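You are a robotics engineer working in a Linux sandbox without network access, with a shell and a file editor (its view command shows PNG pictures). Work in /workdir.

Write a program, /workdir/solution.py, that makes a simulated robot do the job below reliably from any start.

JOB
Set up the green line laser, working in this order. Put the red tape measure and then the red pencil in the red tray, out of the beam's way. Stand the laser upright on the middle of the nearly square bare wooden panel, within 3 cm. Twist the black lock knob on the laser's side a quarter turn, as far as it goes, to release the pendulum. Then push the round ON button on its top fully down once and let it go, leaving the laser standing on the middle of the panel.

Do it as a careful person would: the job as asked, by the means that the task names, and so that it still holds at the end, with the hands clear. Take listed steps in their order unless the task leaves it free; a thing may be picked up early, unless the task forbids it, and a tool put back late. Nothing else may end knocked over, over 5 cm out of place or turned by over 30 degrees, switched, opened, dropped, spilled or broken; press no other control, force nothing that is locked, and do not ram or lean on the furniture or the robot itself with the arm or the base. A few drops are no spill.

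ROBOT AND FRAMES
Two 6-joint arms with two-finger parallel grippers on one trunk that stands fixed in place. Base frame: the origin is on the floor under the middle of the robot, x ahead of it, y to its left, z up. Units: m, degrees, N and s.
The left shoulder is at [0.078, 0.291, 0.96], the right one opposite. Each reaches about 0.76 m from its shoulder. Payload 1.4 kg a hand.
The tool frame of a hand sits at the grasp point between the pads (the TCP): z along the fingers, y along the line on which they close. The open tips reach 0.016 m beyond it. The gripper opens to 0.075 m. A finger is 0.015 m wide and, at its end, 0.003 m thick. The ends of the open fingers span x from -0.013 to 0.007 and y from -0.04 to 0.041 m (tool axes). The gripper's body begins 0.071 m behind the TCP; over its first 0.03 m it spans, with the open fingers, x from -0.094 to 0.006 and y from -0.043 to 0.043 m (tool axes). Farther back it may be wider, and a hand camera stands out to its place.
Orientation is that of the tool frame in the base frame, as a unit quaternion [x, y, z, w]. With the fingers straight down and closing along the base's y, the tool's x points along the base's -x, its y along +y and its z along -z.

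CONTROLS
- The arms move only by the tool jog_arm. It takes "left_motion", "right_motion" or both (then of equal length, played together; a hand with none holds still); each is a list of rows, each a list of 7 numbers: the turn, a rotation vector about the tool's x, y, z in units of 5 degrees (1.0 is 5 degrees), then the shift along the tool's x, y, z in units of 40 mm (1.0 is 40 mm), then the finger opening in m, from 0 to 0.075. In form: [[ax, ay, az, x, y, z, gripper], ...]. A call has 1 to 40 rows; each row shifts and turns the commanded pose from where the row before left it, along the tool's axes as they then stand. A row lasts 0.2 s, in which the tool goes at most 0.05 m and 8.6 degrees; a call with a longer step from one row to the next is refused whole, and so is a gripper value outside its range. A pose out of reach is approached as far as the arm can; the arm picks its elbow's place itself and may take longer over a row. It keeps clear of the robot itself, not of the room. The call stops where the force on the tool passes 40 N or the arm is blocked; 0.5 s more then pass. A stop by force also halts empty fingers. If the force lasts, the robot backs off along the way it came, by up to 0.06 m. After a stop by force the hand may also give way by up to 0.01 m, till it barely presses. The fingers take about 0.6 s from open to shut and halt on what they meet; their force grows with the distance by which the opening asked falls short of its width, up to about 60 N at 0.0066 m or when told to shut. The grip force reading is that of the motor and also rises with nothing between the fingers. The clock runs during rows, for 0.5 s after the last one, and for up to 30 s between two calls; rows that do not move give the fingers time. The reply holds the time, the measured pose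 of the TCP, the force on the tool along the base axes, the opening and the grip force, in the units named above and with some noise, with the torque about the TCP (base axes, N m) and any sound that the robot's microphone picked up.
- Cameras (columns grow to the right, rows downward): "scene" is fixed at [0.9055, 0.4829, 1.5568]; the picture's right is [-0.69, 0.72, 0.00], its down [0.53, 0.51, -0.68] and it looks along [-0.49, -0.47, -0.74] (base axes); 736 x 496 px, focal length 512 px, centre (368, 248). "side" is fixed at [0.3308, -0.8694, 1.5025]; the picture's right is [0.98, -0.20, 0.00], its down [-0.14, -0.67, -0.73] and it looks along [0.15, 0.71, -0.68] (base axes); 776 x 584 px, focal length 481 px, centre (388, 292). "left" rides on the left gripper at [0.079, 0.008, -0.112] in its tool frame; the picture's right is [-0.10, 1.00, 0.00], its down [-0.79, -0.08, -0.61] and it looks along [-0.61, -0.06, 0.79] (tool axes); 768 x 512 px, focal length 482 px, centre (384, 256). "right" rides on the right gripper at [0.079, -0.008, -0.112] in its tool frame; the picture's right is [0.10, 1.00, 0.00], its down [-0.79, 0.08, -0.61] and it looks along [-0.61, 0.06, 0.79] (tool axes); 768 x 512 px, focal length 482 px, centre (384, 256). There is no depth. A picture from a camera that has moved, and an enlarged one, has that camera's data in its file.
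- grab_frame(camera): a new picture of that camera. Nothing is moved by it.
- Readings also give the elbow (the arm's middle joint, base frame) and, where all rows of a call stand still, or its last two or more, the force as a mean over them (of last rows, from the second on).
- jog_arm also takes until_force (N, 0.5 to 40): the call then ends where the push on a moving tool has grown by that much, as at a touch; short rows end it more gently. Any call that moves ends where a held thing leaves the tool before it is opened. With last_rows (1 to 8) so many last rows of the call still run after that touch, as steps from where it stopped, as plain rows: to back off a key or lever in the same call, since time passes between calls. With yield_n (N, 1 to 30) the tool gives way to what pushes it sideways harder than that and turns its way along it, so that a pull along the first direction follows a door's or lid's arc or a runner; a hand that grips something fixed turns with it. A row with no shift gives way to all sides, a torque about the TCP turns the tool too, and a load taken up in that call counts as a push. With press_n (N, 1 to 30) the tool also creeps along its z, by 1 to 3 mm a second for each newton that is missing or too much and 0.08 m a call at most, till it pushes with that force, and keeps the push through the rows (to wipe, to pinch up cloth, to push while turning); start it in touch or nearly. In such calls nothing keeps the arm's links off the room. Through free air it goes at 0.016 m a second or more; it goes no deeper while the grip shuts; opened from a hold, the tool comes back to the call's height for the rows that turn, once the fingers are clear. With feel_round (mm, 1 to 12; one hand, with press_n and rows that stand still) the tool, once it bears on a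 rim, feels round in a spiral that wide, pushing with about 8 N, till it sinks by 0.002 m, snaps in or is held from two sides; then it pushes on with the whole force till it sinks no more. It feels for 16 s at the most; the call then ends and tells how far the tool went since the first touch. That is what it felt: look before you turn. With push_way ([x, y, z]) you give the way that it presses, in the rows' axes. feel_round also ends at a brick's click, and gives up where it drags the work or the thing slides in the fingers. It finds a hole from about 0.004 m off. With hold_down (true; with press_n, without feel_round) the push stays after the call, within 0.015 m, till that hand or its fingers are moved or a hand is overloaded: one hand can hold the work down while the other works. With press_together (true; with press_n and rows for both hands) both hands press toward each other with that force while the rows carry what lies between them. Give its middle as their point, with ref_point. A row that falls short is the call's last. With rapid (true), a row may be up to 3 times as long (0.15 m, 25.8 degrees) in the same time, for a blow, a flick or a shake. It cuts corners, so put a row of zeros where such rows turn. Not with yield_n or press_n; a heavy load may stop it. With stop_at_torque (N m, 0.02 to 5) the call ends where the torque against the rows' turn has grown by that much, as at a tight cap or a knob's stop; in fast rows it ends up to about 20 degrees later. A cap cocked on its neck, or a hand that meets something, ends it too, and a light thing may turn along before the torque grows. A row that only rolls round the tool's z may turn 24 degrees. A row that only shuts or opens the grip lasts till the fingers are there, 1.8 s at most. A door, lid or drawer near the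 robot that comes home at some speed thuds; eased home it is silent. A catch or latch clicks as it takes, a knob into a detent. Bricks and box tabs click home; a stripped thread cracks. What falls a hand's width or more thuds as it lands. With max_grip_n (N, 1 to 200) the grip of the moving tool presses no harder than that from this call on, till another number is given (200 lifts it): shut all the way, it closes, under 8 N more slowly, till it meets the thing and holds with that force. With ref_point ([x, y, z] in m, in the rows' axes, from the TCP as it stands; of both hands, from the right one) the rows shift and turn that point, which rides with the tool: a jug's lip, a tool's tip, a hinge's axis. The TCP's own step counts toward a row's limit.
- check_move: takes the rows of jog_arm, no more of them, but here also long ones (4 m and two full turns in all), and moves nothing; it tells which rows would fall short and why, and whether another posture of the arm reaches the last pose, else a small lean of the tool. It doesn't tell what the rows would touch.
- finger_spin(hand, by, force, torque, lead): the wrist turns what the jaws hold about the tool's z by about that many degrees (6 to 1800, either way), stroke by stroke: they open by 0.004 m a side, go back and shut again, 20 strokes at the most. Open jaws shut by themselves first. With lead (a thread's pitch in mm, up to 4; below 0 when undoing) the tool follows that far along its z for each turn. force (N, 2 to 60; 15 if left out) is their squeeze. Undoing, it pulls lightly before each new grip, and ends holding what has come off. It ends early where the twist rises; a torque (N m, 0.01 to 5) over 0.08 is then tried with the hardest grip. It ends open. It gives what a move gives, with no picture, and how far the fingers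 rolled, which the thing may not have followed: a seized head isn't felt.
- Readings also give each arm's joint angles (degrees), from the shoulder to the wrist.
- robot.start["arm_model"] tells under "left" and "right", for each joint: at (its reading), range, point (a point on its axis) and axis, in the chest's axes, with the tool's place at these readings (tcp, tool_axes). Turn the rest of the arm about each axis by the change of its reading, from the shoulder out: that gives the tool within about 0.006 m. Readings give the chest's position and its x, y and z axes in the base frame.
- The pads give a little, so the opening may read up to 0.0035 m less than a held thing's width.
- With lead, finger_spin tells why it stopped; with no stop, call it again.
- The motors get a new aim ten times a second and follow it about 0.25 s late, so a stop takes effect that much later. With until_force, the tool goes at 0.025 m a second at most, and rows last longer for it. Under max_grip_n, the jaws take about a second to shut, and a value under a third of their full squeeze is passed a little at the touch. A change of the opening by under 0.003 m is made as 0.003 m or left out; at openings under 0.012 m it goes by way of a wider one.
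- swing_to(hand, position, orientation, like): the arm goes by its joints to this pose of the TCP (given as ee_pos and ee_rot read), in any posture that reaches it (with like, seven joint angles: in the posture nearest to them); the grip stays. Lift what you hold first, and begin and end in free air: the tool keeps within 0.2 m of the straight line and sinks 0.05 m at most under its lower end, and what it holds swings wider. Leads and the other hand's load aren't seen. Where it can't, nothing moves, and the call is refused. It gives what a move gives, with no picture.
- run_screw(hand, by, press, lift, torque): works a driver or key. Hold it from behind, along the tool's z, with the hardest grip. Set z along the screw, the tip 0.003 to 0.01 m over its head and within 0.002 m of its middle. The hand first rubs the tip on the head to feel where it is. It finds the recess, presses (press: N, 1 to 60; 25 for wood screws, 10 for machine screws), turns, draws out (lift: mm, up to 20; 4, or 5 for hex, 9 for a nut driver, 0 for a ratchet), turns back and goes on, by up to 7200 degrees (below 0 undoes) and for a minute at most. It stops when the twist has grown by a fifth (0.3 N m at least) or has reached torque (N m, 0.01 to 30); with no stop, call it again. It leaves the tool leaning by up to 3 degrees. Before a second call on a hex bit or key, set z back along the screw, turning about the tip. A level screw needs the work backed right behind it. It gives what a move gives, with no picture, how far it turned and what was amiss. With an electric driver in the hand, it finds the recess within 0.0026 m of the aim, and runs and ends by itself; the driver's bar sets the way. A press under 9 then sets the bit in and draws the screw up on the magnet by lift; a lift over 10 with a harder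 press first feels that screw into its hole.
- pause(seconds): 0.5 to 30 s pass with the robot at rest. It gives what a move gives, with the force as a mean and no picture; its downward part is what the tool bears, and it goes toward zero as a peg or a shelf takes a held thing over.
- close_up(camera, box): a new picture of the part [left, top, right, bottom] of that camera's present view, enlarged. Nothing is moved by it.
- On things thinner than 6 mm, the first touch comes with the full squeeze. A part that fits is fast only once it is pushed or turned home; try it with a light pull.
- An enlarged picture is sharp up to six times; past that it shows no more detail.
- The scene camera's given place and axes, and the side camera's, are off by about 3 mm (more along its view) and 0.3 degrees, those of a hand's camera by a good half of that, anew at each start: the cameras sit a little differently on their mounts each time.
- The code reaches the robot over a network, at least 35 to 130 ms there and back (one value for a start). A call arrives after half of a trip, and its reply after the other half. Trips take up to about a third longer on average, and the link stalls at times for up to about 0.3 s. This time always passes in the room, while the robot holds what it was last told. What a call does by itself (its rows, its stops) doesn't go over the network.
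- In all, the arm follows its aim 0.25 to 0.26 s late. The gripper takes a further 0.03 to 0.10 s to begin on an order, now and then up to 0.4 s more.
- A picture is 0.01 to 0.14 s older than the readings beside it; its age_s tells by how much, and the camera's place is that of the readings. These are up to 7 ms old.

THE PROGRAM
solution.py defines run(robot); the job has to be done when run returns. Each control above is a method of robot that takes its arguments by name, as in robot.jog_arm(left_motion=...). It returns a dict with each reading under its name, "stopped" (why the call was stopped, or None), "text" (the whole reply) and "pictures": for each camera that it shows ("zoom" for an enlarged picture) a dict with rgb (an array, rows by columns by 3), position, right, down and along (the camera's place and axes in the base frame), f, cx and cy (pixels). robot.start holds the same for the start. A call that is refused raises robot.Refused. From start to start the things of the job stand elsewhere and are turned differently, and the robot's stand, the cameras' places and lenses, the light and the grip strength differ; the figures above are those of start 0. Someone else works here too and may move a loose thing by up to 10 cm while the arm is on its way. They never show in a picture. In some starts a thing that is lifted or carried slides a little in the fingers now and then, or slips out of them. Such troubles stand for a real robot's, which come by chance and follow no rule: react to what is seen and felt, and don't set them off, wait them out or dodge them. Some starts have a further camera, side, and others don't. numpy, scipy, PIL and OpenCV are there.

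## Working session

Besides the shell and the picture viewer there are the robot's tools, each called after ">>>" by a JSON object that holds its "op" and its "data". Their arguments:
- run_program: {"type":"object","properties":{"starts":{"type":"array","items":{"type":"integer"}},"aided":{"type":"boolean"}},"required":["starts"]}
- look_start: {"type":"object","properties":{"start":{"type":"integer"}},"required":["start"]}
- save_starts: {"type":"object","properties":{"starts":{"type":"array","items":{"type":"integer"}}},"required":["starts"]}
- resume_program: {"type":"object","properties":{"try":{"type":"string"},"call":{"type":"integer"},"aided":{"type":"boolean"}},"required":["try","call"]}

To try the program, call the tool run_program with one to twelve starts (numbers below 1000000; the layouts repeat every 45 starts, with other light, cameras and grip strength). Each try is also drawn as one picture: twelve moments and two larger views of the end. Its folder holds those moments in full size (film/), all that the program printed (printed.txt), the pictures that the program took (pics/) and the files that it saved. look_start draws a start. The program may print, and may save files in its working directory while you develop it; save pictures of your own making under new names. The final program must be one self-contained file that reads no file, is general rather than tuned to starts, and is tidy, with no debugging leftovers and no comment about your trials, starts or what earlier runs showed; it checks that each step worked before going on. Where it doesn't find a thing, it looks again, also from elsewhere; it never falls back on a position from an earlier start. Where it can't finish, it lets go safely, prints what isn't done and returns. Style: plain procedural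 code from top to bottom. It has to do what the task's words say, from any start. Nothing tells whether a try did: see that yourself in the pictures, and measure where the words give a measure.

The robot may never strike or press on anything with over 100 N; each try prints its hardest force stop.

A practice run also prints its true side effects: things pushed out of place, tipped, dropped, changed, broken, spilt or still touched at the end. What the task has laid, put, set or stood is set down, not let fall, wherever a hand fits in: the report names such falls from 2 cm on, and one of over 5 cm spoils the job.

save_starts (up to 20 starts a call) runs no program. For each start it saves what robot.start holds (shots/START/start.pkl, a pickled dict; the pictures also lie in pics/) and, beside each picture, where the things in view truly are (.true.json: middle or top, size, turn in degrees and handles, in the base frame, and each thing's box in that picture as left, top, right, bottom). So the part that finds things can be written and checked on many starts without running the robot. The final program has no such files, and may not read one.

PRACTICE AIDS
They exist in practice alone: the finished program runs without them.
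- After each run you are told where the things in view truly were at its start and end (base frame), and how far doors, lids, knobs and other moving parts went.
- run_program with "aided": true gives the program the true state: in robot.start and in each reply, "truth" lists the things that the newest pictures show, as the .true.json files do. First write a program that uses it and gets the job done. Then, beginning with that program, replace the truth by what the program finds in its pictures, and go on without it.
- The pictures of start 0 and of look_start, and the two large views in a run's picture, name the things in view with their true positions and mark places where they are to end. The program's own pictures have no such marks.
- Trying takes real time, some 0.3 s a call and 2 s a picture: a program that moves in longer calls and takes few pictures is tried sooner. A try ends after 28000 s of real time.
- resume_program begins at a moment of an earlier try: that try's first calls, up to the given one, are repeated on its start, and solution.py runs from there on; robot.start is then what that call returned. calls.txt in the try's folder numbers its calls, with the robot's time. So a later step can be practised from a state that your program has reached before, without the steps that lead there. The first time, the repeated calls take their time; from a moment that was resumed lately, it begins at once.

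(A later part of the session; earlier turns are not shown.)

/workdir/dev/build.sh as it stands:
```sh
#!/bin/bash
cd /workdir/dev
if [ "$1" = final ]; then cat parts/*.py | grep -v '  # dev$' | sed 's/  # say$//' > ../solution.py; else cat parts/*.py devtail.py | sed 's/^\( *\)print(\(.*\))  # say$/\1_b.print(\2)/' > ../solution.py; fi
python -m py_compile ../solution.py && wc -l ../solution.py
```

```bash
cd /workdir/dev && cat parts/c_cloth.py parts/d_arm.py
```

```text
# ---------------------------------------------------------------- placing a camera by the cloth's pattern

CELL = 0.001
MAP_CORNER = np.array([-0.3, -1.1])
MAP_CELLS = (1500, 2000)


def lens_of(view):
    return np.array([[view.f, 0, view.centre[0]], [0, view.f, view.centre[1]], [0, 0, 1]])


def cell_place(cells):
    flat = MAP_CORNER + CELL * np.asarray(cells, float)
    return np.concatenate([flat, np.full_like(flat[..., :1], BENCH_Z)], -1)


def pattern_of(view, corner, size):
    """The cloth's fine pattern, as seen from straight above, in a window of the map; and where it is seen."""
    to_ray = np.c_[[0, CELL, 0], [CELL, 0, 0], cell_place(corner) - view.pose[:3, 3]]
    warp = lens_of(view) @ view.pose[:3, :3].T @ to_ray
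    grey = np.float32(view.clear & (view.hsv[..., 1] < 0.3))
    layers = np.dstack([np.log(view.rgb.mean(2) + 0.03), grey])
    layers = cv2.warpPerspective(layers, warp, size[::-1], flags=cv2.INTER_LINEAR | cv2.WARP_INVERSE_MAP)
    seen = cv2.erode(np.float32(layers[..., 1] > 0.5), np.ones((5, 5)))
    fine, coarse = (cv2.GaussianBlur(layers[..., 0] * seen, (0, 0), width)
                    / (cv2.GaussianBlur(seen, (0, 0), width) + 1e-4) for width in (1.2, 5))
    pattern = (fine - coarse) * seen
    return pattern / (np.sqrt(cv2.GaussianBlur(pattern ** 2, (0, 0), 6)) + 0.01), seen


def map_cloth(job):
    """Map the cloth round the things from enlarged parts of the scene camera's view."""
    view = view_of(job.robot.start["pictures"]["scene"])
    height, width = view.clear.shape
    total, count = np.zeros((2,) + MAP_CELLS, np.float32)
    for left, top in product(range(4), repeat=2):
        box = np.array([left * width, top * height, (left + 1) * width, (top + 1) * height]) // 4
        places = on_level(view, combinations(np.linspace(*box[::2], 4), np.linspace(*box[1::2], 4), [0])[:, :2], BENCH_Z)
        if min(np.linalg.norm(places - pose[:3, 3], axis=1).min() for pose in job.known.values()) < 0.2:
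            picture = job.robot.close_up(camera="scene", box=box.tolist())["pictures"]["zoom"]
            part = view_of(picture, job.casts["scene"])
            pattern, seen = pattern_of(part, (0, 0), MAP_CELLS)
            total += pattern
            count += seen
    job.cloth = total / np.maximum(count, 1)


def peak_of(scores):
    """(score, place to a fraction of a cell) of the highest score, which may not lie on the rim."""
    i, j = np.unravel_index(scores.argmax(), scores.shape)
    if min(i, j) == 0 or max(i, j) == len(scores) - 1:
        return 0.0, None
    before, after = scores[[i - 1, i], [j, j - 1]], scores[[i + 1, i], [j, j + 1]]
    return scores[i, j], (i, j) + (before - after) / (2 * (before + after - 2 * scores[i, j]) - 1e-9)


def locate(cloth, view):
    """Correct the view's pose by matching patches of the cloth with the map: the number that agree, or 0."""
    for reach, half, slack in ((55, 24, 3.0), (6, 16, 1.2)):
        ahead = on_level(view, view.centre, BENCH_Z) - view.pose[:3, 3]
        middle = view.pose[:3, 3] + ahead * min(1, 0.3 / np.linalg.norm(ahead))
        corner = np.clip((middle[:2] - MAP_CORNER) // CELL - 300, 90, np.subtract(MAP_CELLS, 690)).astype(int)
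        pattern, seen = pattern_of(view, corner, (600, 600))
        pixels, places = [], []
        for i, j in product(range(half, 600 - half, 16), repeat=2):
            patch = np.s_[i - half:i + half, j - half:j + half]
            if seen[patch].mean() < 0.8:
                continue
            top, left = corner + (i, j) - half - reach
            around = cloth[top:top + 2 * (half + reach), left:left + 2 * (half + reach)]
            score, offset = peak_of(cv2.matchTemplate(around, pattern[patch], cv2.TM_CCOEFF_NORMED))
            if score > 0.4:
                pixels.append(project(view, cell_place(corner + (i, j))))
                places.append(cell_place(corner + (i, j) + offset - reach))
        if len(places) < 20:
            return 0
        pixels, places = np.array(pixels), np.array(places)
        agree = cv2.findHomography(places[:, :2], pixels, cv2.RANSAC, slack)[1].ravel() > 0
        if agree.sum() < 15 or np.linalg.eigvalsh(np.cov(places[agree, :2].T))[0] < 0.012 ** 2:
            return 0
        guess = np.linalg.inv(view.pose)
        _, turned, moved = cv2.solvePnP(places[agree], pixels[agree], lens_of(view), None,
                                        cv2.Rodrigues(guess[:3, :3])[0], guess[:3, 3:].copy(), True)
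        view.pose = np.linalg.inv(nudged(shift(*moved.ravel()), np.r_[0, 0, 0, np.degrees(turned.ravel())]))
    print('  located', agree.sum(), 'of', len(agree))  # dev
    return agree.sum()


# ---------------------------------------------------------------- the arms' geometry

SHOULDERS = {"left": (0.06, 0.3, 0.96), "right": (0.06, -0.3, 0.96)}
SHOULDER_PLATE = combinations((-0.09, 0.17), (-0.44, 0.44), (0.8, 0.865))
SHOULDER_LINK, UPPER_ARM, WRIST_LINK = 0.02, 0.264, 0.074
FOREARM = (0.245, 0, 0.06)
WRIST_TO_TOOL = (0.044, 0, 0.1663)
OPEN = 0.075
# By joint: heading, shoulder, elbow, and the wrist's pitch, yaw and roll.
LOWEST = np.array([-110, -60, 33, -84, -82, -112])
HIGHEST = np.array([110, 110, 160, 84, 82, 112])
COMFORT = np.array([20, 20, 30, 15, 25, 15])
FRICTION_LAG = np.array([0.18, 0.72, 0.4, 0.25, 0.32, 0.33])
RAISED = np.array([-10, 100, 70])
PARKED = {"left": np.array([25, -15, 105, 75, 0, 0]), "right": np.array([-25, -15, 105, 75, 0, 0])}
FINGERTIP = np.array([[-5, 0, 14], [6, 0, 15], [-5, 3, 14], [6, 3, 15], [-18, 0, 0], [-18, 6, 0]]) / 1000
FINGER_ROOT = np.array([[-45, 0, -35], [-45, 16, -35], [6, 16, -35], [6, 0, -60], [6, 25, -60],
                        [-70, 0, -60], [-70, 25, -60]]) / 1000
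# The edge of an open finger as its hand's camera sees it, in the tool's frame.
FINGER_EDGE = np.array([[-42.5, 37.9, -34.8], [-17.2, 37.2, 0], [-4.4, 37, 13.3], [5.1, 37.4, 14.9],
                        [6.7, 39.7, 14], [5.1, 45.6, -11.7]]) / 1000


def forward(hand, joints):
    heading, shoulder, elbow, pitch, yaw, roll = np.moveaxis(joints, -1, 0)
    return (standing(*SHOULDERS[hand], heading) @ shift(SHOULDER_LINK, 0, 0) @ turn("y", shoulder)
            @ shift(0, 0, UPPER_ARM) @ turn("y", elbow - 90) @ shift(*FOREARM) @ turn("y", pitch - 90)
            @ shift(0, 0, -WRIST_LINK) @ turn("x", yaw) @ turn("z", roll) @ turn("y", 180) @ shift(*WRIST_TO_TOOL))


def inverse(hand, pose):
    """Joint angles for a tool pose; beyond reach, the elbow comes out straight."""
    x, y, z = np.moveaxis(pose[..., :3, 3] - pose[..., :3, :3] @ WRIST_TO_TOOL - SHOULDERS[hand], -1, 0)
    heading = np.arctan2(y, x)
    axes = turn("z", -np.degrees(heading))[..., :3, :3] @ pose[..., :3, :3] * (-1, 1, -1)
    slope = np.arctan2(axes[..., 0, 2], axes[..., 2, 2])
    out, up = np.hypot(x, y) - SHOULDER_LINK + WRIST_LINK * np.sin(slope), z + WRIST_LINK * np.cos(slope)
    forearm = np.linalg.norm(FOREARM)
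    bend = np.arccos(np.clip((out ** 2 + up ** 2 - UPPER_ARM ** 2 - forearm ** 2) / (2 * UPPER_ARM * forearm), -1, 1))
    shoulder = np.arctan2(out, up) - np.arctan2(forearm * np.sin(bend), UPPER_ARM + forearm * np.cos(bend))
    elbow = bend + np.arctan2(FOREARM[2], FOREARM[0])
    return np.degrees(np.stack([heading, shoulder, elbow, slope + np.pi - shoulder - elbow,
                                -np.arcsin(np.clip(axes[..., 1, 2], -1, 1)),
                                np.arctan2(axes[..., 1, 0], axes[..., 1, 1])], -1))


def jacobian(hand, joints):
    poses = forward(hand, joints + np.r_[np.zeros((1, 6)), 0.01 * np.eye(6)])
    return np.array([twist_between(poses[0], pose) for pose in poses[1:]]).T / 0.01


def finger_points(opening):
    """Corners of the finger on the tool's +y side."""
    return np.r_[FINGERTIP, FINGER_ROOT] + (0, opening / 2, 0)


# ---------------------------------------------------------------- where the hands truly are

OFFSET_SPREAD = np.array([1, 1.2, 1.2, 3, 1.5, 3])
FRAME_SPREAD = np.array([0.012, 0.012, 0.005, 0.3, 0.3, 0.5])
LOCAL_SPREAD = np.array([0.0012, 0.0012, 0.0012, 0.25, 0.25, 0.25])
SIGHTING_NOISE = np.array([0.0007, 0.0007, 0.0007, 0.2, 0.2, 0.2])


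def read_pose(reply, hand):
    pose = shift(*reply[hand + "_ee_pos"])
    pose[:3, :3] = Rotation.from_quat(reply[hand + "_ee_rot"]).as_matrix()
    return pose


def new_arm(robot, hand):
    """joints and command are as the motors read them; offsets, sightings and weights correct them."""
    pose = read_pose(robot.start, hand)
    mount = np.linalg.inv(pose) @ view_of(robot.start["pictures"][hand]).pose
    joints = inverse(hand, pose)
    return SimpleNamespace(robot=robot, name=hand, joints=joints, command=joints, way=np.zeros(6),
                           opening=OPEN, width=OPEN, clicks=0, given_mount=mount, mount=mount, edges=0,
                           offsets=np.zeros(6), sightings=[], postures=np.zeros((0, 6)), weights=np.zeros((0, 6)),
                           failures=np.zeros((0, 6)))


def likeness(postures, others, width=20):
    return np.exp(-((postures[..., None, :] - others) ** 2).sum(-1) / (2 * width ** 2))


def frame_error(arm):
    return FRAME_SPREAD ** 2 * arm.weights.sum(0)


def error_at(arm, posture):
    return frame_error(arm) + LOCAL_SPREAD ** 2 * (likeness(posture, arm.postures) @ arm.weights)


def learn_errors(arm):
    """Explain all sightings of the camera by joint offsets, a frame error and smooth local errors."""
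    read, cameras, noise = map(np.array, zip(*arm.sightings))
    tools = cameras @ np.linalg.inv(arm.mount)
    for _ in range(2):
        arm.postures = read + arm.offsets
        slopes = np.concatenate([jacobian(arm.name, posture) for posture in arm.postures])
        misses = np.concatenate([twist_between(*pair) for pair in zip(forward(arm.name, arm.postures), tools)])
        covariance = (slopes * OFFSET_SPREAD ** 2 @ slopes.T
                      + np.kron(np.ones((len(read), len(read))), np.diag(FRAME_SPREAD ** 2))
                      + np.kron(likeness(arm.postures, arm.postures), np.diag(LOCAL_SPREAD ** 2))
                      + np.diag(noise.ravel() ** 2))
        weights = np.linalg.solve(covariance, misses + slopes @ arm.offsets)
        arm.offsets = OFFSET_SPREAD ** 2 * (slopes.T @ weights)
        arm.weights = weights.reshape(-1, 6)


def tool_pose(arm):
    posture = arm.joints + arm.offsets
    return nudged(forward(arm.name, posture), error_at(arm, posture))


def rough_postures(arm, poses):
    return inverse(arm.name, shift(*-frame_error(arm)[:3]) @ poses)


def posture_for(arm, pose):
    return inverse(arm.name, nudged(pose, -error_at(arm, rough_postures(arm, pose))))


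def learn_mount(arm, view):
    """Find how the camera sits on the hand from the open fingers' edges, summed over all pictures."""
    brightness = np.log(view.rgb.mean(2) + 0.05)
    arm.edges = arm.edges + np.minimum(np.hypot(*np.gradient(brightness)), 0.08)
    edge = along(FINGER_EDGE, 0.001)
    steps = np.arange(-0.004, 0.0041, 0.00025)
    moves = combinations(steps, steps, steps[::2] * 1.5)
    lens = SimpleNamespace(pose=arm.given_mount, f=view.f, centre=view.centre)
    pixels = project(lens, np.r_[edge, edge * (1, -1, 1)] - moves[:, None] @ arm.given_mount[:3, :3].T)
    scores = ndimage.map_coordinates(cv2.GaussianBlur(arm.edges, (0, 0), 0.7), pixels.T[::-1], order=1).mean(0)
    best = moves[np.argmax(scores * np.exp(-((moves / (0.015, 0.015, 0.015)) ** 2).sum(1)))]
    arm.mount = arm.given_mount @ shift(*best)
    print('  mount', best * 1000)  # dev


def hand_view(job, arm):
    """A picture from the hand's camera. With the fingers apart, the cloth in it also corrects the arm's readings."""
    jog(arm, [], rest=1)
    view = view_of(arm.robot.grab_frame(camera=arm.name)["pictures"][arm.name], job.casts[arm.name])
    if arm.width > OPEN - 0.0005:
        learn_mount(arm, view)
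    tool = tool_pose(arm)
    view.pose = expected = tool @ arm.mount
    view.clear[int(0.74 * len(view.clear)):] = False
    if arm.opening == 0:
        return view
    for side in (1, -1):
        view.clear &= ~filled(view, tool, finger_points(arm.width) * (1, side, 1), 6)
    support = job.cloth is not None and locate(job.cloth, view)
    if support:
        miss = twist_between(expected, view.pose)
        print('  miss', np.round(twist_between(tool, view.pose @ np.linalg.inv(arm.mount)) * [1000, 1000, 1000, 1, 1, 1], 1), support)  # dev
        doubt = 1 if len(arm.sightings) < 3 or support > 70 else 3
        if doubt * np.linalg.norm(miss[:3]) < 0.06 and doubt * np.linalg.norm(miss[3:]) < 12:
            arm.sightings.append((arm.joints, view.pose, SIGHTING_NOISE * max(70 / support, 1) ** 2))
    if arm.sightings:
        learn_errors(arm)
    view.pose = tool_pose(arm) @ arm.mount
    return view


# ---------------------------------------------------------------- moving

def steps_between(hand, start, end, pace):
    """Postures from start to end, about pace metres apart."""
    poses = forward(hand, np.linspace(start, end, 5))
    twists = np.array([twist_between(*pair) for pair in zip(poses, poses[1:])])
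    size = max(np.linalg.norm(twists[:, :3], axis=1).max(), np.linalg.norm(twists[:, 3:], axis=1).max() / 190)
    return list(np.linspace(start, end, int(4 * size / pace) + 2)[1:])


def play(arm, commands, **options):
    """Command the motors to these angles, a row for each. Tells whether the arm got to the end."""
    for first in range(0, len(commands), 40):
        batch = commands[first:first + 40]
        poses = forward(arm.name, np.array([arm.command, *batch]))
        rows = [[*Rotation.from_matrix(step[:3, :3]).as_rotvec(degrees=True) / 5, *step[:3, 3] / 0.04, arm.opening]
                for step in np.linalg.inv(poses[:-1]) @ poses[1:]]
        reply = arm.robot.jog_arm(**{arm.name + "_motion": np.round(rows, 5).tolist()}, **options)
        arm.joints = inverse(arm.name, read_pose(reply, arm.name))
        arm.command = batch[-1]
        arm.width = reply[arm.name + "_grip_width"]
        arm.clicks += "click" in str(reply.get("heard"))
        arm.reply = reply  # dev
        _state.lags.append((arm.name, arm.joints + arm.offsets, arm.command - arm.joints, arm.way, arm.width, arm.opening, len(_state.w.log) - 1, len(commands), bool(reply["stopped"])))  # dev
        if reply.get("heard"): print('  HEARD', reply["heard"])  # dev
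        if reply["stopped"] or "out of reach" in reply["text"]:
            print('  STOP', reply["stopped"], "out of reach" in reply["text"], reply[arm.name + "_wrist_force"], np.round(arm.joints + arm.offsets))  # dev
            arm.command, arm.way = arm.joints, np.zeros(6)
            return False
    return True


def jog(arm, postures, pace=0.03, rest=0):
    """Move through true postures, leading each joint by its friction and by the strain of the load."""
    strain = np.clip(arm.command - arm.joints - FRICTION_LAG * arm.way, -4, 4)
    joints, commands = arm.joints, [arm.command]
    for posture in postures:
        for step in steps_between(arm.name, joints, posture - arm.offsets, pace):
            arm.way = np.clip(arm.way + (step - joints) / 0.12, -1, 1)
            joints = step
            commands += steps_between(arm.name, commands[-1], joints + strain + FRICTION_LAG * arm.way, 0.04)
    return play(arm, commands[1:] + commands[-1:] * rest)


def relax(arm):
    """Take the strain off the arm, so that it neither bears nor presses on what it touches."""
    play(arm, steps_between(arm.name, arm.command, arm.joints + FRICTION_LAG * arm.way, 0.005))


def follow(arm, poses, pace=0.015):
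    return jog(arm, [posture_for(arm, pose) for pose in poses], pace)


def glide(arm, goal, pace=0.015):
    """Move the tool in a straight line."""
    start = tool_pose(arm)
    twist = twist_between(start, goal)
    count = int(max(np.linalg.norm(twist[:3]) / 0.015, np.linalg.norm(twist[3:]) / 4)) + 1
    return follow(arm, [nudged(start, twist * k / count) for k in range(1, count + 1)], pace)


def miss_of(arm, goal):
    """How far the tool is from the goal, along the goal's axes."""
    return (np.linalg.inv(goal) @ tool_pose(arm))[:3, 3]


def settle(arm, goal, tolerance, tries=5):
    """Take out what friction and load have left of the way to the goal. Tells whether nothing is in the way."""
    unyielded = np.zeros(3)
    for _ in range(tries):
        print('   settle', np.round(miss_of(arm, goal) * 1000, 1), np.round(posture_for(arm, goal) - arm.joints - arm.offsets, 2))  # dev
        if (np.abs(miss_of(arm, goal)) < tolerance).all():
            break
        free = follow(arm, [goal])
        unyielded += miss_of(arm, goal)
        if not free or np.linalg.norm(unyielded) > 0.016:
            print('BLOCKED', (unyielded * 1000).round(1))  # dev
            return False
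    return True


def set_fingers(arm, opening):
    if opening != arm.opening:
        arm.opening = opening
        jog(arm, [], rest=4)
```

```bash
cd /workdir/dev && cat parts/e_plan.py devtail.py an.py; ./build.sh
```

```text
# ---------------------------------------------------------------- choosing how to take and put things

CLUTTER_HEIGHT = 0.125
UNFIT = 20
MOVE_COST = 1.5
CARRY_HEIGHT = {"tape": 0.08, "pencil": 0.08, "laser": PANEL_HEIGHT + 0.027}
OPENING = {"tape": OPEN, "laser": OPEN, "pencil": 0.034}
THING_POINTS = {"tape": discs(0, 0, (0.01,), 0.038)[::2], "laser": combinations((-0.035, 0.035), (-0.06, 0.045), (0.03,)),
                "pencil": combinations(np.linspace(-0.096, 0.096, 9), (0,), (0.005,))}
HAND_POINTS = np.r_[combinations((-0.094, -0.045, 0.006), (-0.05, 0, 0.05), (-0.071, -0.1)),
                    combinations((0.067, 0.092), (-0.02, 0.02), (-0.1, -0.125)), combinations((0.04,), (0,), (-0.11,)),
                    combinations((-0.09, -0.005), (-0.035, 0.035), (-0.165, -0.2))]


def hand_points(opening):
    return np.r_[finger_points(opening), finger_points(opening) * (1, -1, 1), HAND_POINTS]


def pointing(yaw, tilt):
    """A tool that points down, and by tilt toward the bearing yaw."""
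    return turn("z", yaw) @ turn("y", 180 - np.asarray(tilt))


def lifted(pose, height):
    return shift(0, 0, height) @ pose


def backed(pose, distance):
    return pose @ shift(0, 0, -np.asarray(distance))


def plate_gap(poses):
    """How near the hand comes to the plate that bears the shoulders."""
    points = placed(poses, HAND_POINTS)
    beyond = np.maximum(SHOULDER_PLATE.min(0) - points, points - SHOULDER_PLATE.max(0))
    return np.linalg.norm(np.maximum(beyond, 0), axis=-1).min(-1)


def body_gap(arm, postures):
    """The smaller of the gaps to the plate as it truly is and as the robot reckons it from its readings."""
    return np.minimum(plate_gap(forward(arm.name, postures)), plate_gap(forward(arm.name, postures - arm.offsets)))


def strain_of(arm, poses):
    """Cost of coming near the joints' limits, the robot's body, or a posture in which the hand has failed before."""
    postures = rough_postures(arm, poses)
    room = np.minimum(postures - LOWEST, HIGHEST - postures)
    gap = np.ones(poses.shape[:-2])
    close = poses[..., 0, 3] < 0.36
    gap[close] = body_gap(arm, postures[close])
    return (UNFIT * ((room.min(-1) < 0) | (gap < 0.004)) + (np.clip(1 - room / COMFORT, 0, 2) ** 2).sum(-1)
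            + 3 * np.clip(1 - gap / 0.03, 0, None) ** 2 + 0.5 * likeness(postures, arm.failures, 12).sum(-1))


def note_failure(arm, pose):
    print('failure noted')  # dev
    arm.failures = np.r_[arm.failures, [rough_postures(arm, pose)]]


def gap_to(name, pose, points):
    """How near a set of points comes to a thing; the tray is only its walls."""
    local = (points - pose[:3, 3]) @ pose[:3, :3]
    beside = (np.abs(local[..., :2]) - THINGS[name].size[:2]).max(-1)
    if name == "tray":
        beside = np.abs(beside + 0.004) - 0.004
    return np.maximum(beside, local[..., 2] - THINGS[name].size[2]).min(-1)


def crowding_of(known, points, leave_out=(), wanted=0.025):
    """Cost of bringing a set of points near the known things."""
    gap = np.min([gap_to(name, pose, points) for name, pose in known.items() if name not in leave_out], 0)
    return 3 * np.clip(1 - gap / wanted, 0, None) ** 2 + UNFIT / 4 * (gap < 0) * (1 - gap / 0.002)


def far_side(known):
    """The level direction across the row of things, away from the robot."""
    x, y, _ = known["panel"][:3, 3] - known["tray"][:3, 3]
    away = np.array([y, -x, 0]) / np.hypot(x, y)
    return away * np.sign(away @ known["panel"][:3, 3])


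def hazard_of(known, poses, opening, leave_out):
    """Cost of a hand near the known things, near the bench, or low over the far side, where other tools lie."""
    points = placed(poses, hand_points(opening))
    heights = points[..., 2] - BENCH_Z
    beyond = (points - poses[..., None, :3, 3]) @ far_side(known)
    clutter = (np.clip(CLUTTER_HEIGHT - heights, 0, None) * np.clip(beyond - 0.03, 0, None)).max(-1) / 0.003
    low = np.clip(1 - heights[..., -len(HAND_POINTS):].min(-1) / 0.04, 0, None)
    return crowding_of(known, points, leave_out) + clutter + 6 * low ** 2


def grips_of(name):
    """Ways to take a thing, in its frame: where to aim, how it is then held, and a cost."""
    if name == "laser":
        ways = (-90, 90), (0,), range(-30, 61, 6), (0,), (0.043, 0.051)
    elif name == "tape":
        ways = (0, 90, 180, 270), (-12, 0, 12), range(-8, 57, 8), (0,), (0.006,)
    else:
        ways = (0, 180), (-15, 0, 15), range(0, 51, 10), (-0.05, -0.025, 0, 0.025, 0.05), (0,)
    yaw, skew, tilt, offset, height = combinations(*ways).T
    place = shift(offset, 0, height - placed(pointing(0, tilt), finger_points(0))[..., 2].min(-1))
    cost = ((tilt - 15) / 50) ** 2 + (skew / 25) ** 2 + (offset / 0.06) ** 2 + (height - height.min()) / 0.02
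    return place @ pointing(yaw + skew, tilt), place @ pointing(yaw, tilt), cost


def hover_distance(poses):
    """How far back along the tool the fingers clear everything on the bench."""
    return (BENCH_Z + CLUTTER_HEIGHT + 0.025 - poses[..., 2, 3]) / -poses[..., 2, 2]


def carry_path(name, start, goal, spin, count):
    """Level poses of a thing on its way, turning mostly late, once it has left its neighbours."""
    part = np.linspace(0, 1, count)
    x, y = (start[..., k, 3, None] * (1 - part) + goal[..., k, 3, None] * part for k in (0, 1))
    yaw = yaw_of(start)[..., None] + np.asarray(spin)[..., None] * part ** 1.3
    return standing(x, y, BENCH_Z + CARRY_HEIGHT[name], yaw)


def best_route(job, arm, name, starts, holds, costs, goals, goal_costs):
    """The cheapest pairing of a hold and a goal: (cost, index of the hold, goal, turn on the way)."""
    tools = goals @ holds[:, None]
    totals = costs[:, None] + goal_costs + strain_of(arm, tools)
    hold, goal = np.unravel_index(np.argsort(totals, None)[:3000], totals.shape)
    totals = totals[hold, goal] + hazard_of(job.known, tools[hold, goal], OPENING[name], (name, "panel"))
    spin = wrapped(yaw_of(goals[goal]) - yaw_of(starts[hold]))
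    spins = np.stack([spin, spin - 360 * np.sign(spin)])
    paths = carry_path(name, starts[hold], goals[goal], spins, 10)
    totals = totals + strain_of(arm, paths @ holds[hold, None]).max(-1) + (spins / 200) ** 2
    way, best = np.unravel_index(totals.argmin(), totals.shape)
    return totals[way, best], hold[best], goals[goal[best]], spins[way, best]


def plan_move(job, name, goals_for):
    """The best hand and grip to take a thing and put it at one of the goals that goals_for gives."""
    goals = goals_for(job, name)
    aims, holds, costs = grips_of(name)
    tools = job.known[name] @ aims
    starts = tools @ np.linalg.inv(holds)
    costs = costs + np.max([hazard_of(job.known, backed(tools, distance), OPENING[name], (name, "panel"))
                            for distance in (0, 0.03, 0.06)], 0)
    costs += crowding_of(job.known, placed(tools, hand_points(OPENING[name])), set(job.known) - {"panel"}, 0.008)
    plans = []
    for arm in job.arms.values():
        taking = costs + strain_of(arm, tools) + strain_of(arm, backed(tools, hover_distance(tools))) / 2
        few = np.argsort(taking + strain_of(arm, lifted(tools, CARRY_HEIGHT[name])))[:60]
        cost, k, goal, spin = best_route(job, arm, name, starts[few], holds[few], taking[few], *goals)
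        plans.append(SimpleNamespace(cost=cost, arm=arm, aim=aims[few[k]], hold=holds[few[k]], goal=goal, spin=spin,
                                     taking=taking[few[k]], goals_for=goals_for))
    return min(plans, key=lambda plan: plan.cost)


def tray_goals(job, name):
    """Places in the tray and their costs; the tape measure goes to one side, to leave the pencil room."""
    x, y, yaw = combinations(np.linspace(-0.06, 0.06, 7), np.linspace(-0.055, 0.055, 11), range(0, 360, 15)).T
    goals = job.known["tray"] @ standing(x, y, TRAY_FLOOR, yaw)
    costs = crowding_of(job.known, placed(goals, THING_POINTS[name]), (name,), 0.02)
    if name == "tape":
        costs += (np.clip(0.035 - np.abs(y), 0, None) / 0.02) ** 2 + (np.clip(0.05 - np.abs(x), 0, None) / 0.06) ** 2
    keep = costs < costs.min() + 2
    return goals[keep], costs[keep]


def knob_grips():
    """Tool poses that pinch the knob's fin, in the frame of the upright fin, and their costs."""
    side, tilt = combinations((1, -1), range(30, 73, 6)).T
    tools = pointing(90 * side, tilt * side)
    reach = placed(tools, FINGERTIP)[..., 1].max(-1)
    level = placed(tools, [[0, 0, 0.007]])[:, 0, 2]
    return shift(0, 0.001 - reach, -level) @ tools, ((tilt - 62) / 40) ** 2 + 0.5 * (side < 0)


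def twist_costs(job, lasers):
    """Costs of twisting the knob, by arm, pose of the laser and grip."""
    grips, costs = knob_grips()
    tools = (lasers @ KNOB)[:, None, None] @ turn("y", np.linspace(LOCKED, FREE + 10, 5)) @ grips[:, None]
    tools = np.concatenate([tools, backed(tools[:, :, [0, -1]], 0.06)], 2)
    costs = costs + hazard_of(job.known, tools, 0.02, ("laser",)).max(-1)
    return np.array([costs + 2 * strain_of(arm, tools).max(-1) for arm in job.arms.values()])


def panel_goals(job, name):
    """The middle of the panel, at every turn and at no cost."""
    yaws = np.arange(0, 360, 7.5)
    return standing(*job.known["panel"][:2, 3], BENCH_Z + PANEL_HEIGHT, yaws), np.zeros(len(yaws))


def twist_goals(job, name):
    """Where to stand the laser, and the cost of getting from there to a twist of its knob on the panel.

    It may take several holds to turn the knob toward a hand; the laser's old place serves for changing hold.
    """
    middle, _ = panel_goals(job, name)
    aside = standing(*job.laser_home[:2, 3] - 0.02 * far_side(job.known)[:2], BENCH_Z, yaw_of(middle))
    goals = np.r_[middle, aside]
    costs = np.r_[twist_costs(job, middle).min((0, 2)), np.full(len(aside), np.inf)]
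    detour = np.repeat([0, 2 * MOVE_COST], len(middle))
    _, holds, grip_costs = grips_of(name)
    tools = lifted(goals, 0.03) @ holds[:, None]
    handling = grip_costs[:, None] / 2 + hazard_of(job.known, goals @ holds[:, None], OPEN, (name, "panel"))
    handling = np.concatenate([handling + 1.5 * strain_of(arm, tools) for arm in job.arms.values()])
    for _ in range(3):
        onward = (handling + costs).min(1, keepdims=True)
        costs = np.minimum(costs, MOVE_COST + detour + (handling + onward).min(0))
    return goals, costs


# ---- development logging ----
import pickle as _pickle, builtins as _b, traceback as _tb
np.set_printoptions(suppress=True, linewidth=200, precision=4)
_state = SimpleNamespace(w=None, f=None, n=0, lags=[])
def print(*a):
    if _state.f is None: _state.f = open('dev.txt', 'w')
    _b.print('[%d]' % (len(_state.w.log) - 1), *a, file=_state.f, flush=True)
def debug_view(view, name, pose, extra=()):
    im = np.ascontiguousarray((np.clip(view.rgb, 0, 1) ** 0.8 * 255).astype(np.uint8)[..., ::-1])
    im[~view.clear] = im[~view.clear] // 2 + np.uint8([40, 0, 0])
    for part in (visible_parts(view, name, pose) if name else []) + list(extra):
        cv2.polylines(im, [np.clip(hull_of(view, pose, part), -5000, 5000).round().astype(np.int32)], True, (0, 255, 255), 1)
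    _state.n += 1
    cv2.imwrite('v%03d_%02d_%s.jpg' % (len(_state.w.log) - 1, _state.n, name), im)
_refine = refine
def refine(view, name, known, pose, *a):
    m, p = _refine(view, name, known, pose, *a)
    debug_view(view, name, p)
    _pickle.dump(dict(png=cv2.imencode('.png', (view.raw * 255).round().astype(np.uint8))[1], clear=np.packbits(view.clear), pose=view.pose, f=view.f,
                      centre=view.centre, name=name, known=dict(known), prior=pose, args=a, out=(m, p)), open('r%03d_%02d.pkl' % (len(_state.w.log) - 1, _state.n), 'wb'))
    return m, p
class _Log:
    def __init__(self, robot):
        self._r = robot; self.Refused = robot.Refused; self.start = robot.start; self.log = []
        if round(robot.start['left_ee_pos'][0] * 1e4) % 2: self.start = dict(robot.start, pictures={c: p for c, p in robot.start['pictures'].items() if c != 'side'})
        self._add('start', {}, robot.start)
    def _add(self, name, kw, r):
        rr = {k: v for k, v in r.items() if k != 'pictures'}
        rr['pictures'] = {c: {a: b for a, b in p.items() if a != 'rgb'} for c, p in r.get('pictures', {}).items()}
        self.log.append((name, kw, rr))
    def __getattr__(self, name):
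        f = getattr(self._r, name)
        def g(**kw):
            try:
                r = f(**kw)
            except self.Refused as e:
                self.log.append((name, kw, {'refused': str(e), 'pictures': {}})); raise
            self._add(name, kw, r)
            return r
        return g
_run = run
def run(robot):
    _state.w = w = _Log(robot); _state.f = None
    try:
        _run(w)
    except Exception:
        print(_tb.format_exc()); _b.print(_tb.format_exc()[-300:])
    finally:
        _pickle.dump(_state.lags, open('lags.pkl', 'wb'))
        _pickle.dump(w.log, open('log.pkl', 'wb'))
import sys,glob,re,numpy as np
G={"tray": 0.55, "panel": 0.55, "laser": 0.62, "tape": 0.85, "pencil": 0.75}
def nums(s): return np.array([float(x) for x in re.findall(r'-?\d+\.?\d*(?:e-?\d+)?',s)])
for d in sorted(sum([glob.glob('/workdir/runs/%03d_*'%int(k)) if k.isdigit() else glob.glob('/workdir/runs/%03d_start%s'%(int(k.split('_')[0]),k.split('_')[1])) for k in sys.argv[1:]],[])):
    print('==',d[14:]); brief=[]
    for l in open(d+'/dev.txt'):
        l=l.rstrip(); w=l.split(); k=w[1] if len(w)>1 else ''; v=nums(l[l.rfind('[',0,l.find(']',6)+1):l.find(']',6)]) if l.count('[')>1 else None; show=False
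        if not l.startswith('['): show=True
        elif k=='confirm': show=float(w[4])<G[w[2]] or np.linalg.norm(v[:2])>12 and w[2]!='pencil' or np.linalg.norm(v[:2])>20
        elif k=='miss': show=int(w[0][1:-1])>41 and (np.linalg.norm(v[:3])>5 or np.abs(v[3:]).max()>1.2)
        elif k=='hold': show=np.linalg.norm(v[:3])>4 or float(w[2])<.5
        elif k=='down': show=np.linalg.norm(v[:3])>8
        elif k=='width': show=np.linalg.norm(v[:3])>4 or float(w[3])<.004
        elif k=='plan': brief.append(w[2][:2]+w[3][0]+w[4]+'/'+w[5])
        elif k in('twist','press'): brief.append(k[:2]+w[2][0]+'%.1f'%float(w[-1]))
        elif k=='fin': brief.append(w[2])
        elif k=='ridge': brief.append('r%.2f'%float(w[2]))
        elif k=='lamp': brief.append('L%.1f'%(float(w[2])/(float(w[3])+.005)))
        elif k=='off': brief.append('c%.0f'%(float(w[3])*1000))
        elif k=='pushed': brief.append('p%s/%.1f'%(w[2][0],v[2]))
        elif k=='turned': show=np.linalg.norm(v[:3])>7 or np.abs(v[3:]).max()>2.5
        elif k in('located','mount','settle','carried','relaxed'): pass
        elif k=='align': brief.append('side')
        elif k=='HEARD': show=w[2:]!=['click']
        else: show=True
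        if show: print('  ',re.sub(r' +',' ',l)[:150])
    print('  ',*brief)
1560 ../solution.py
```

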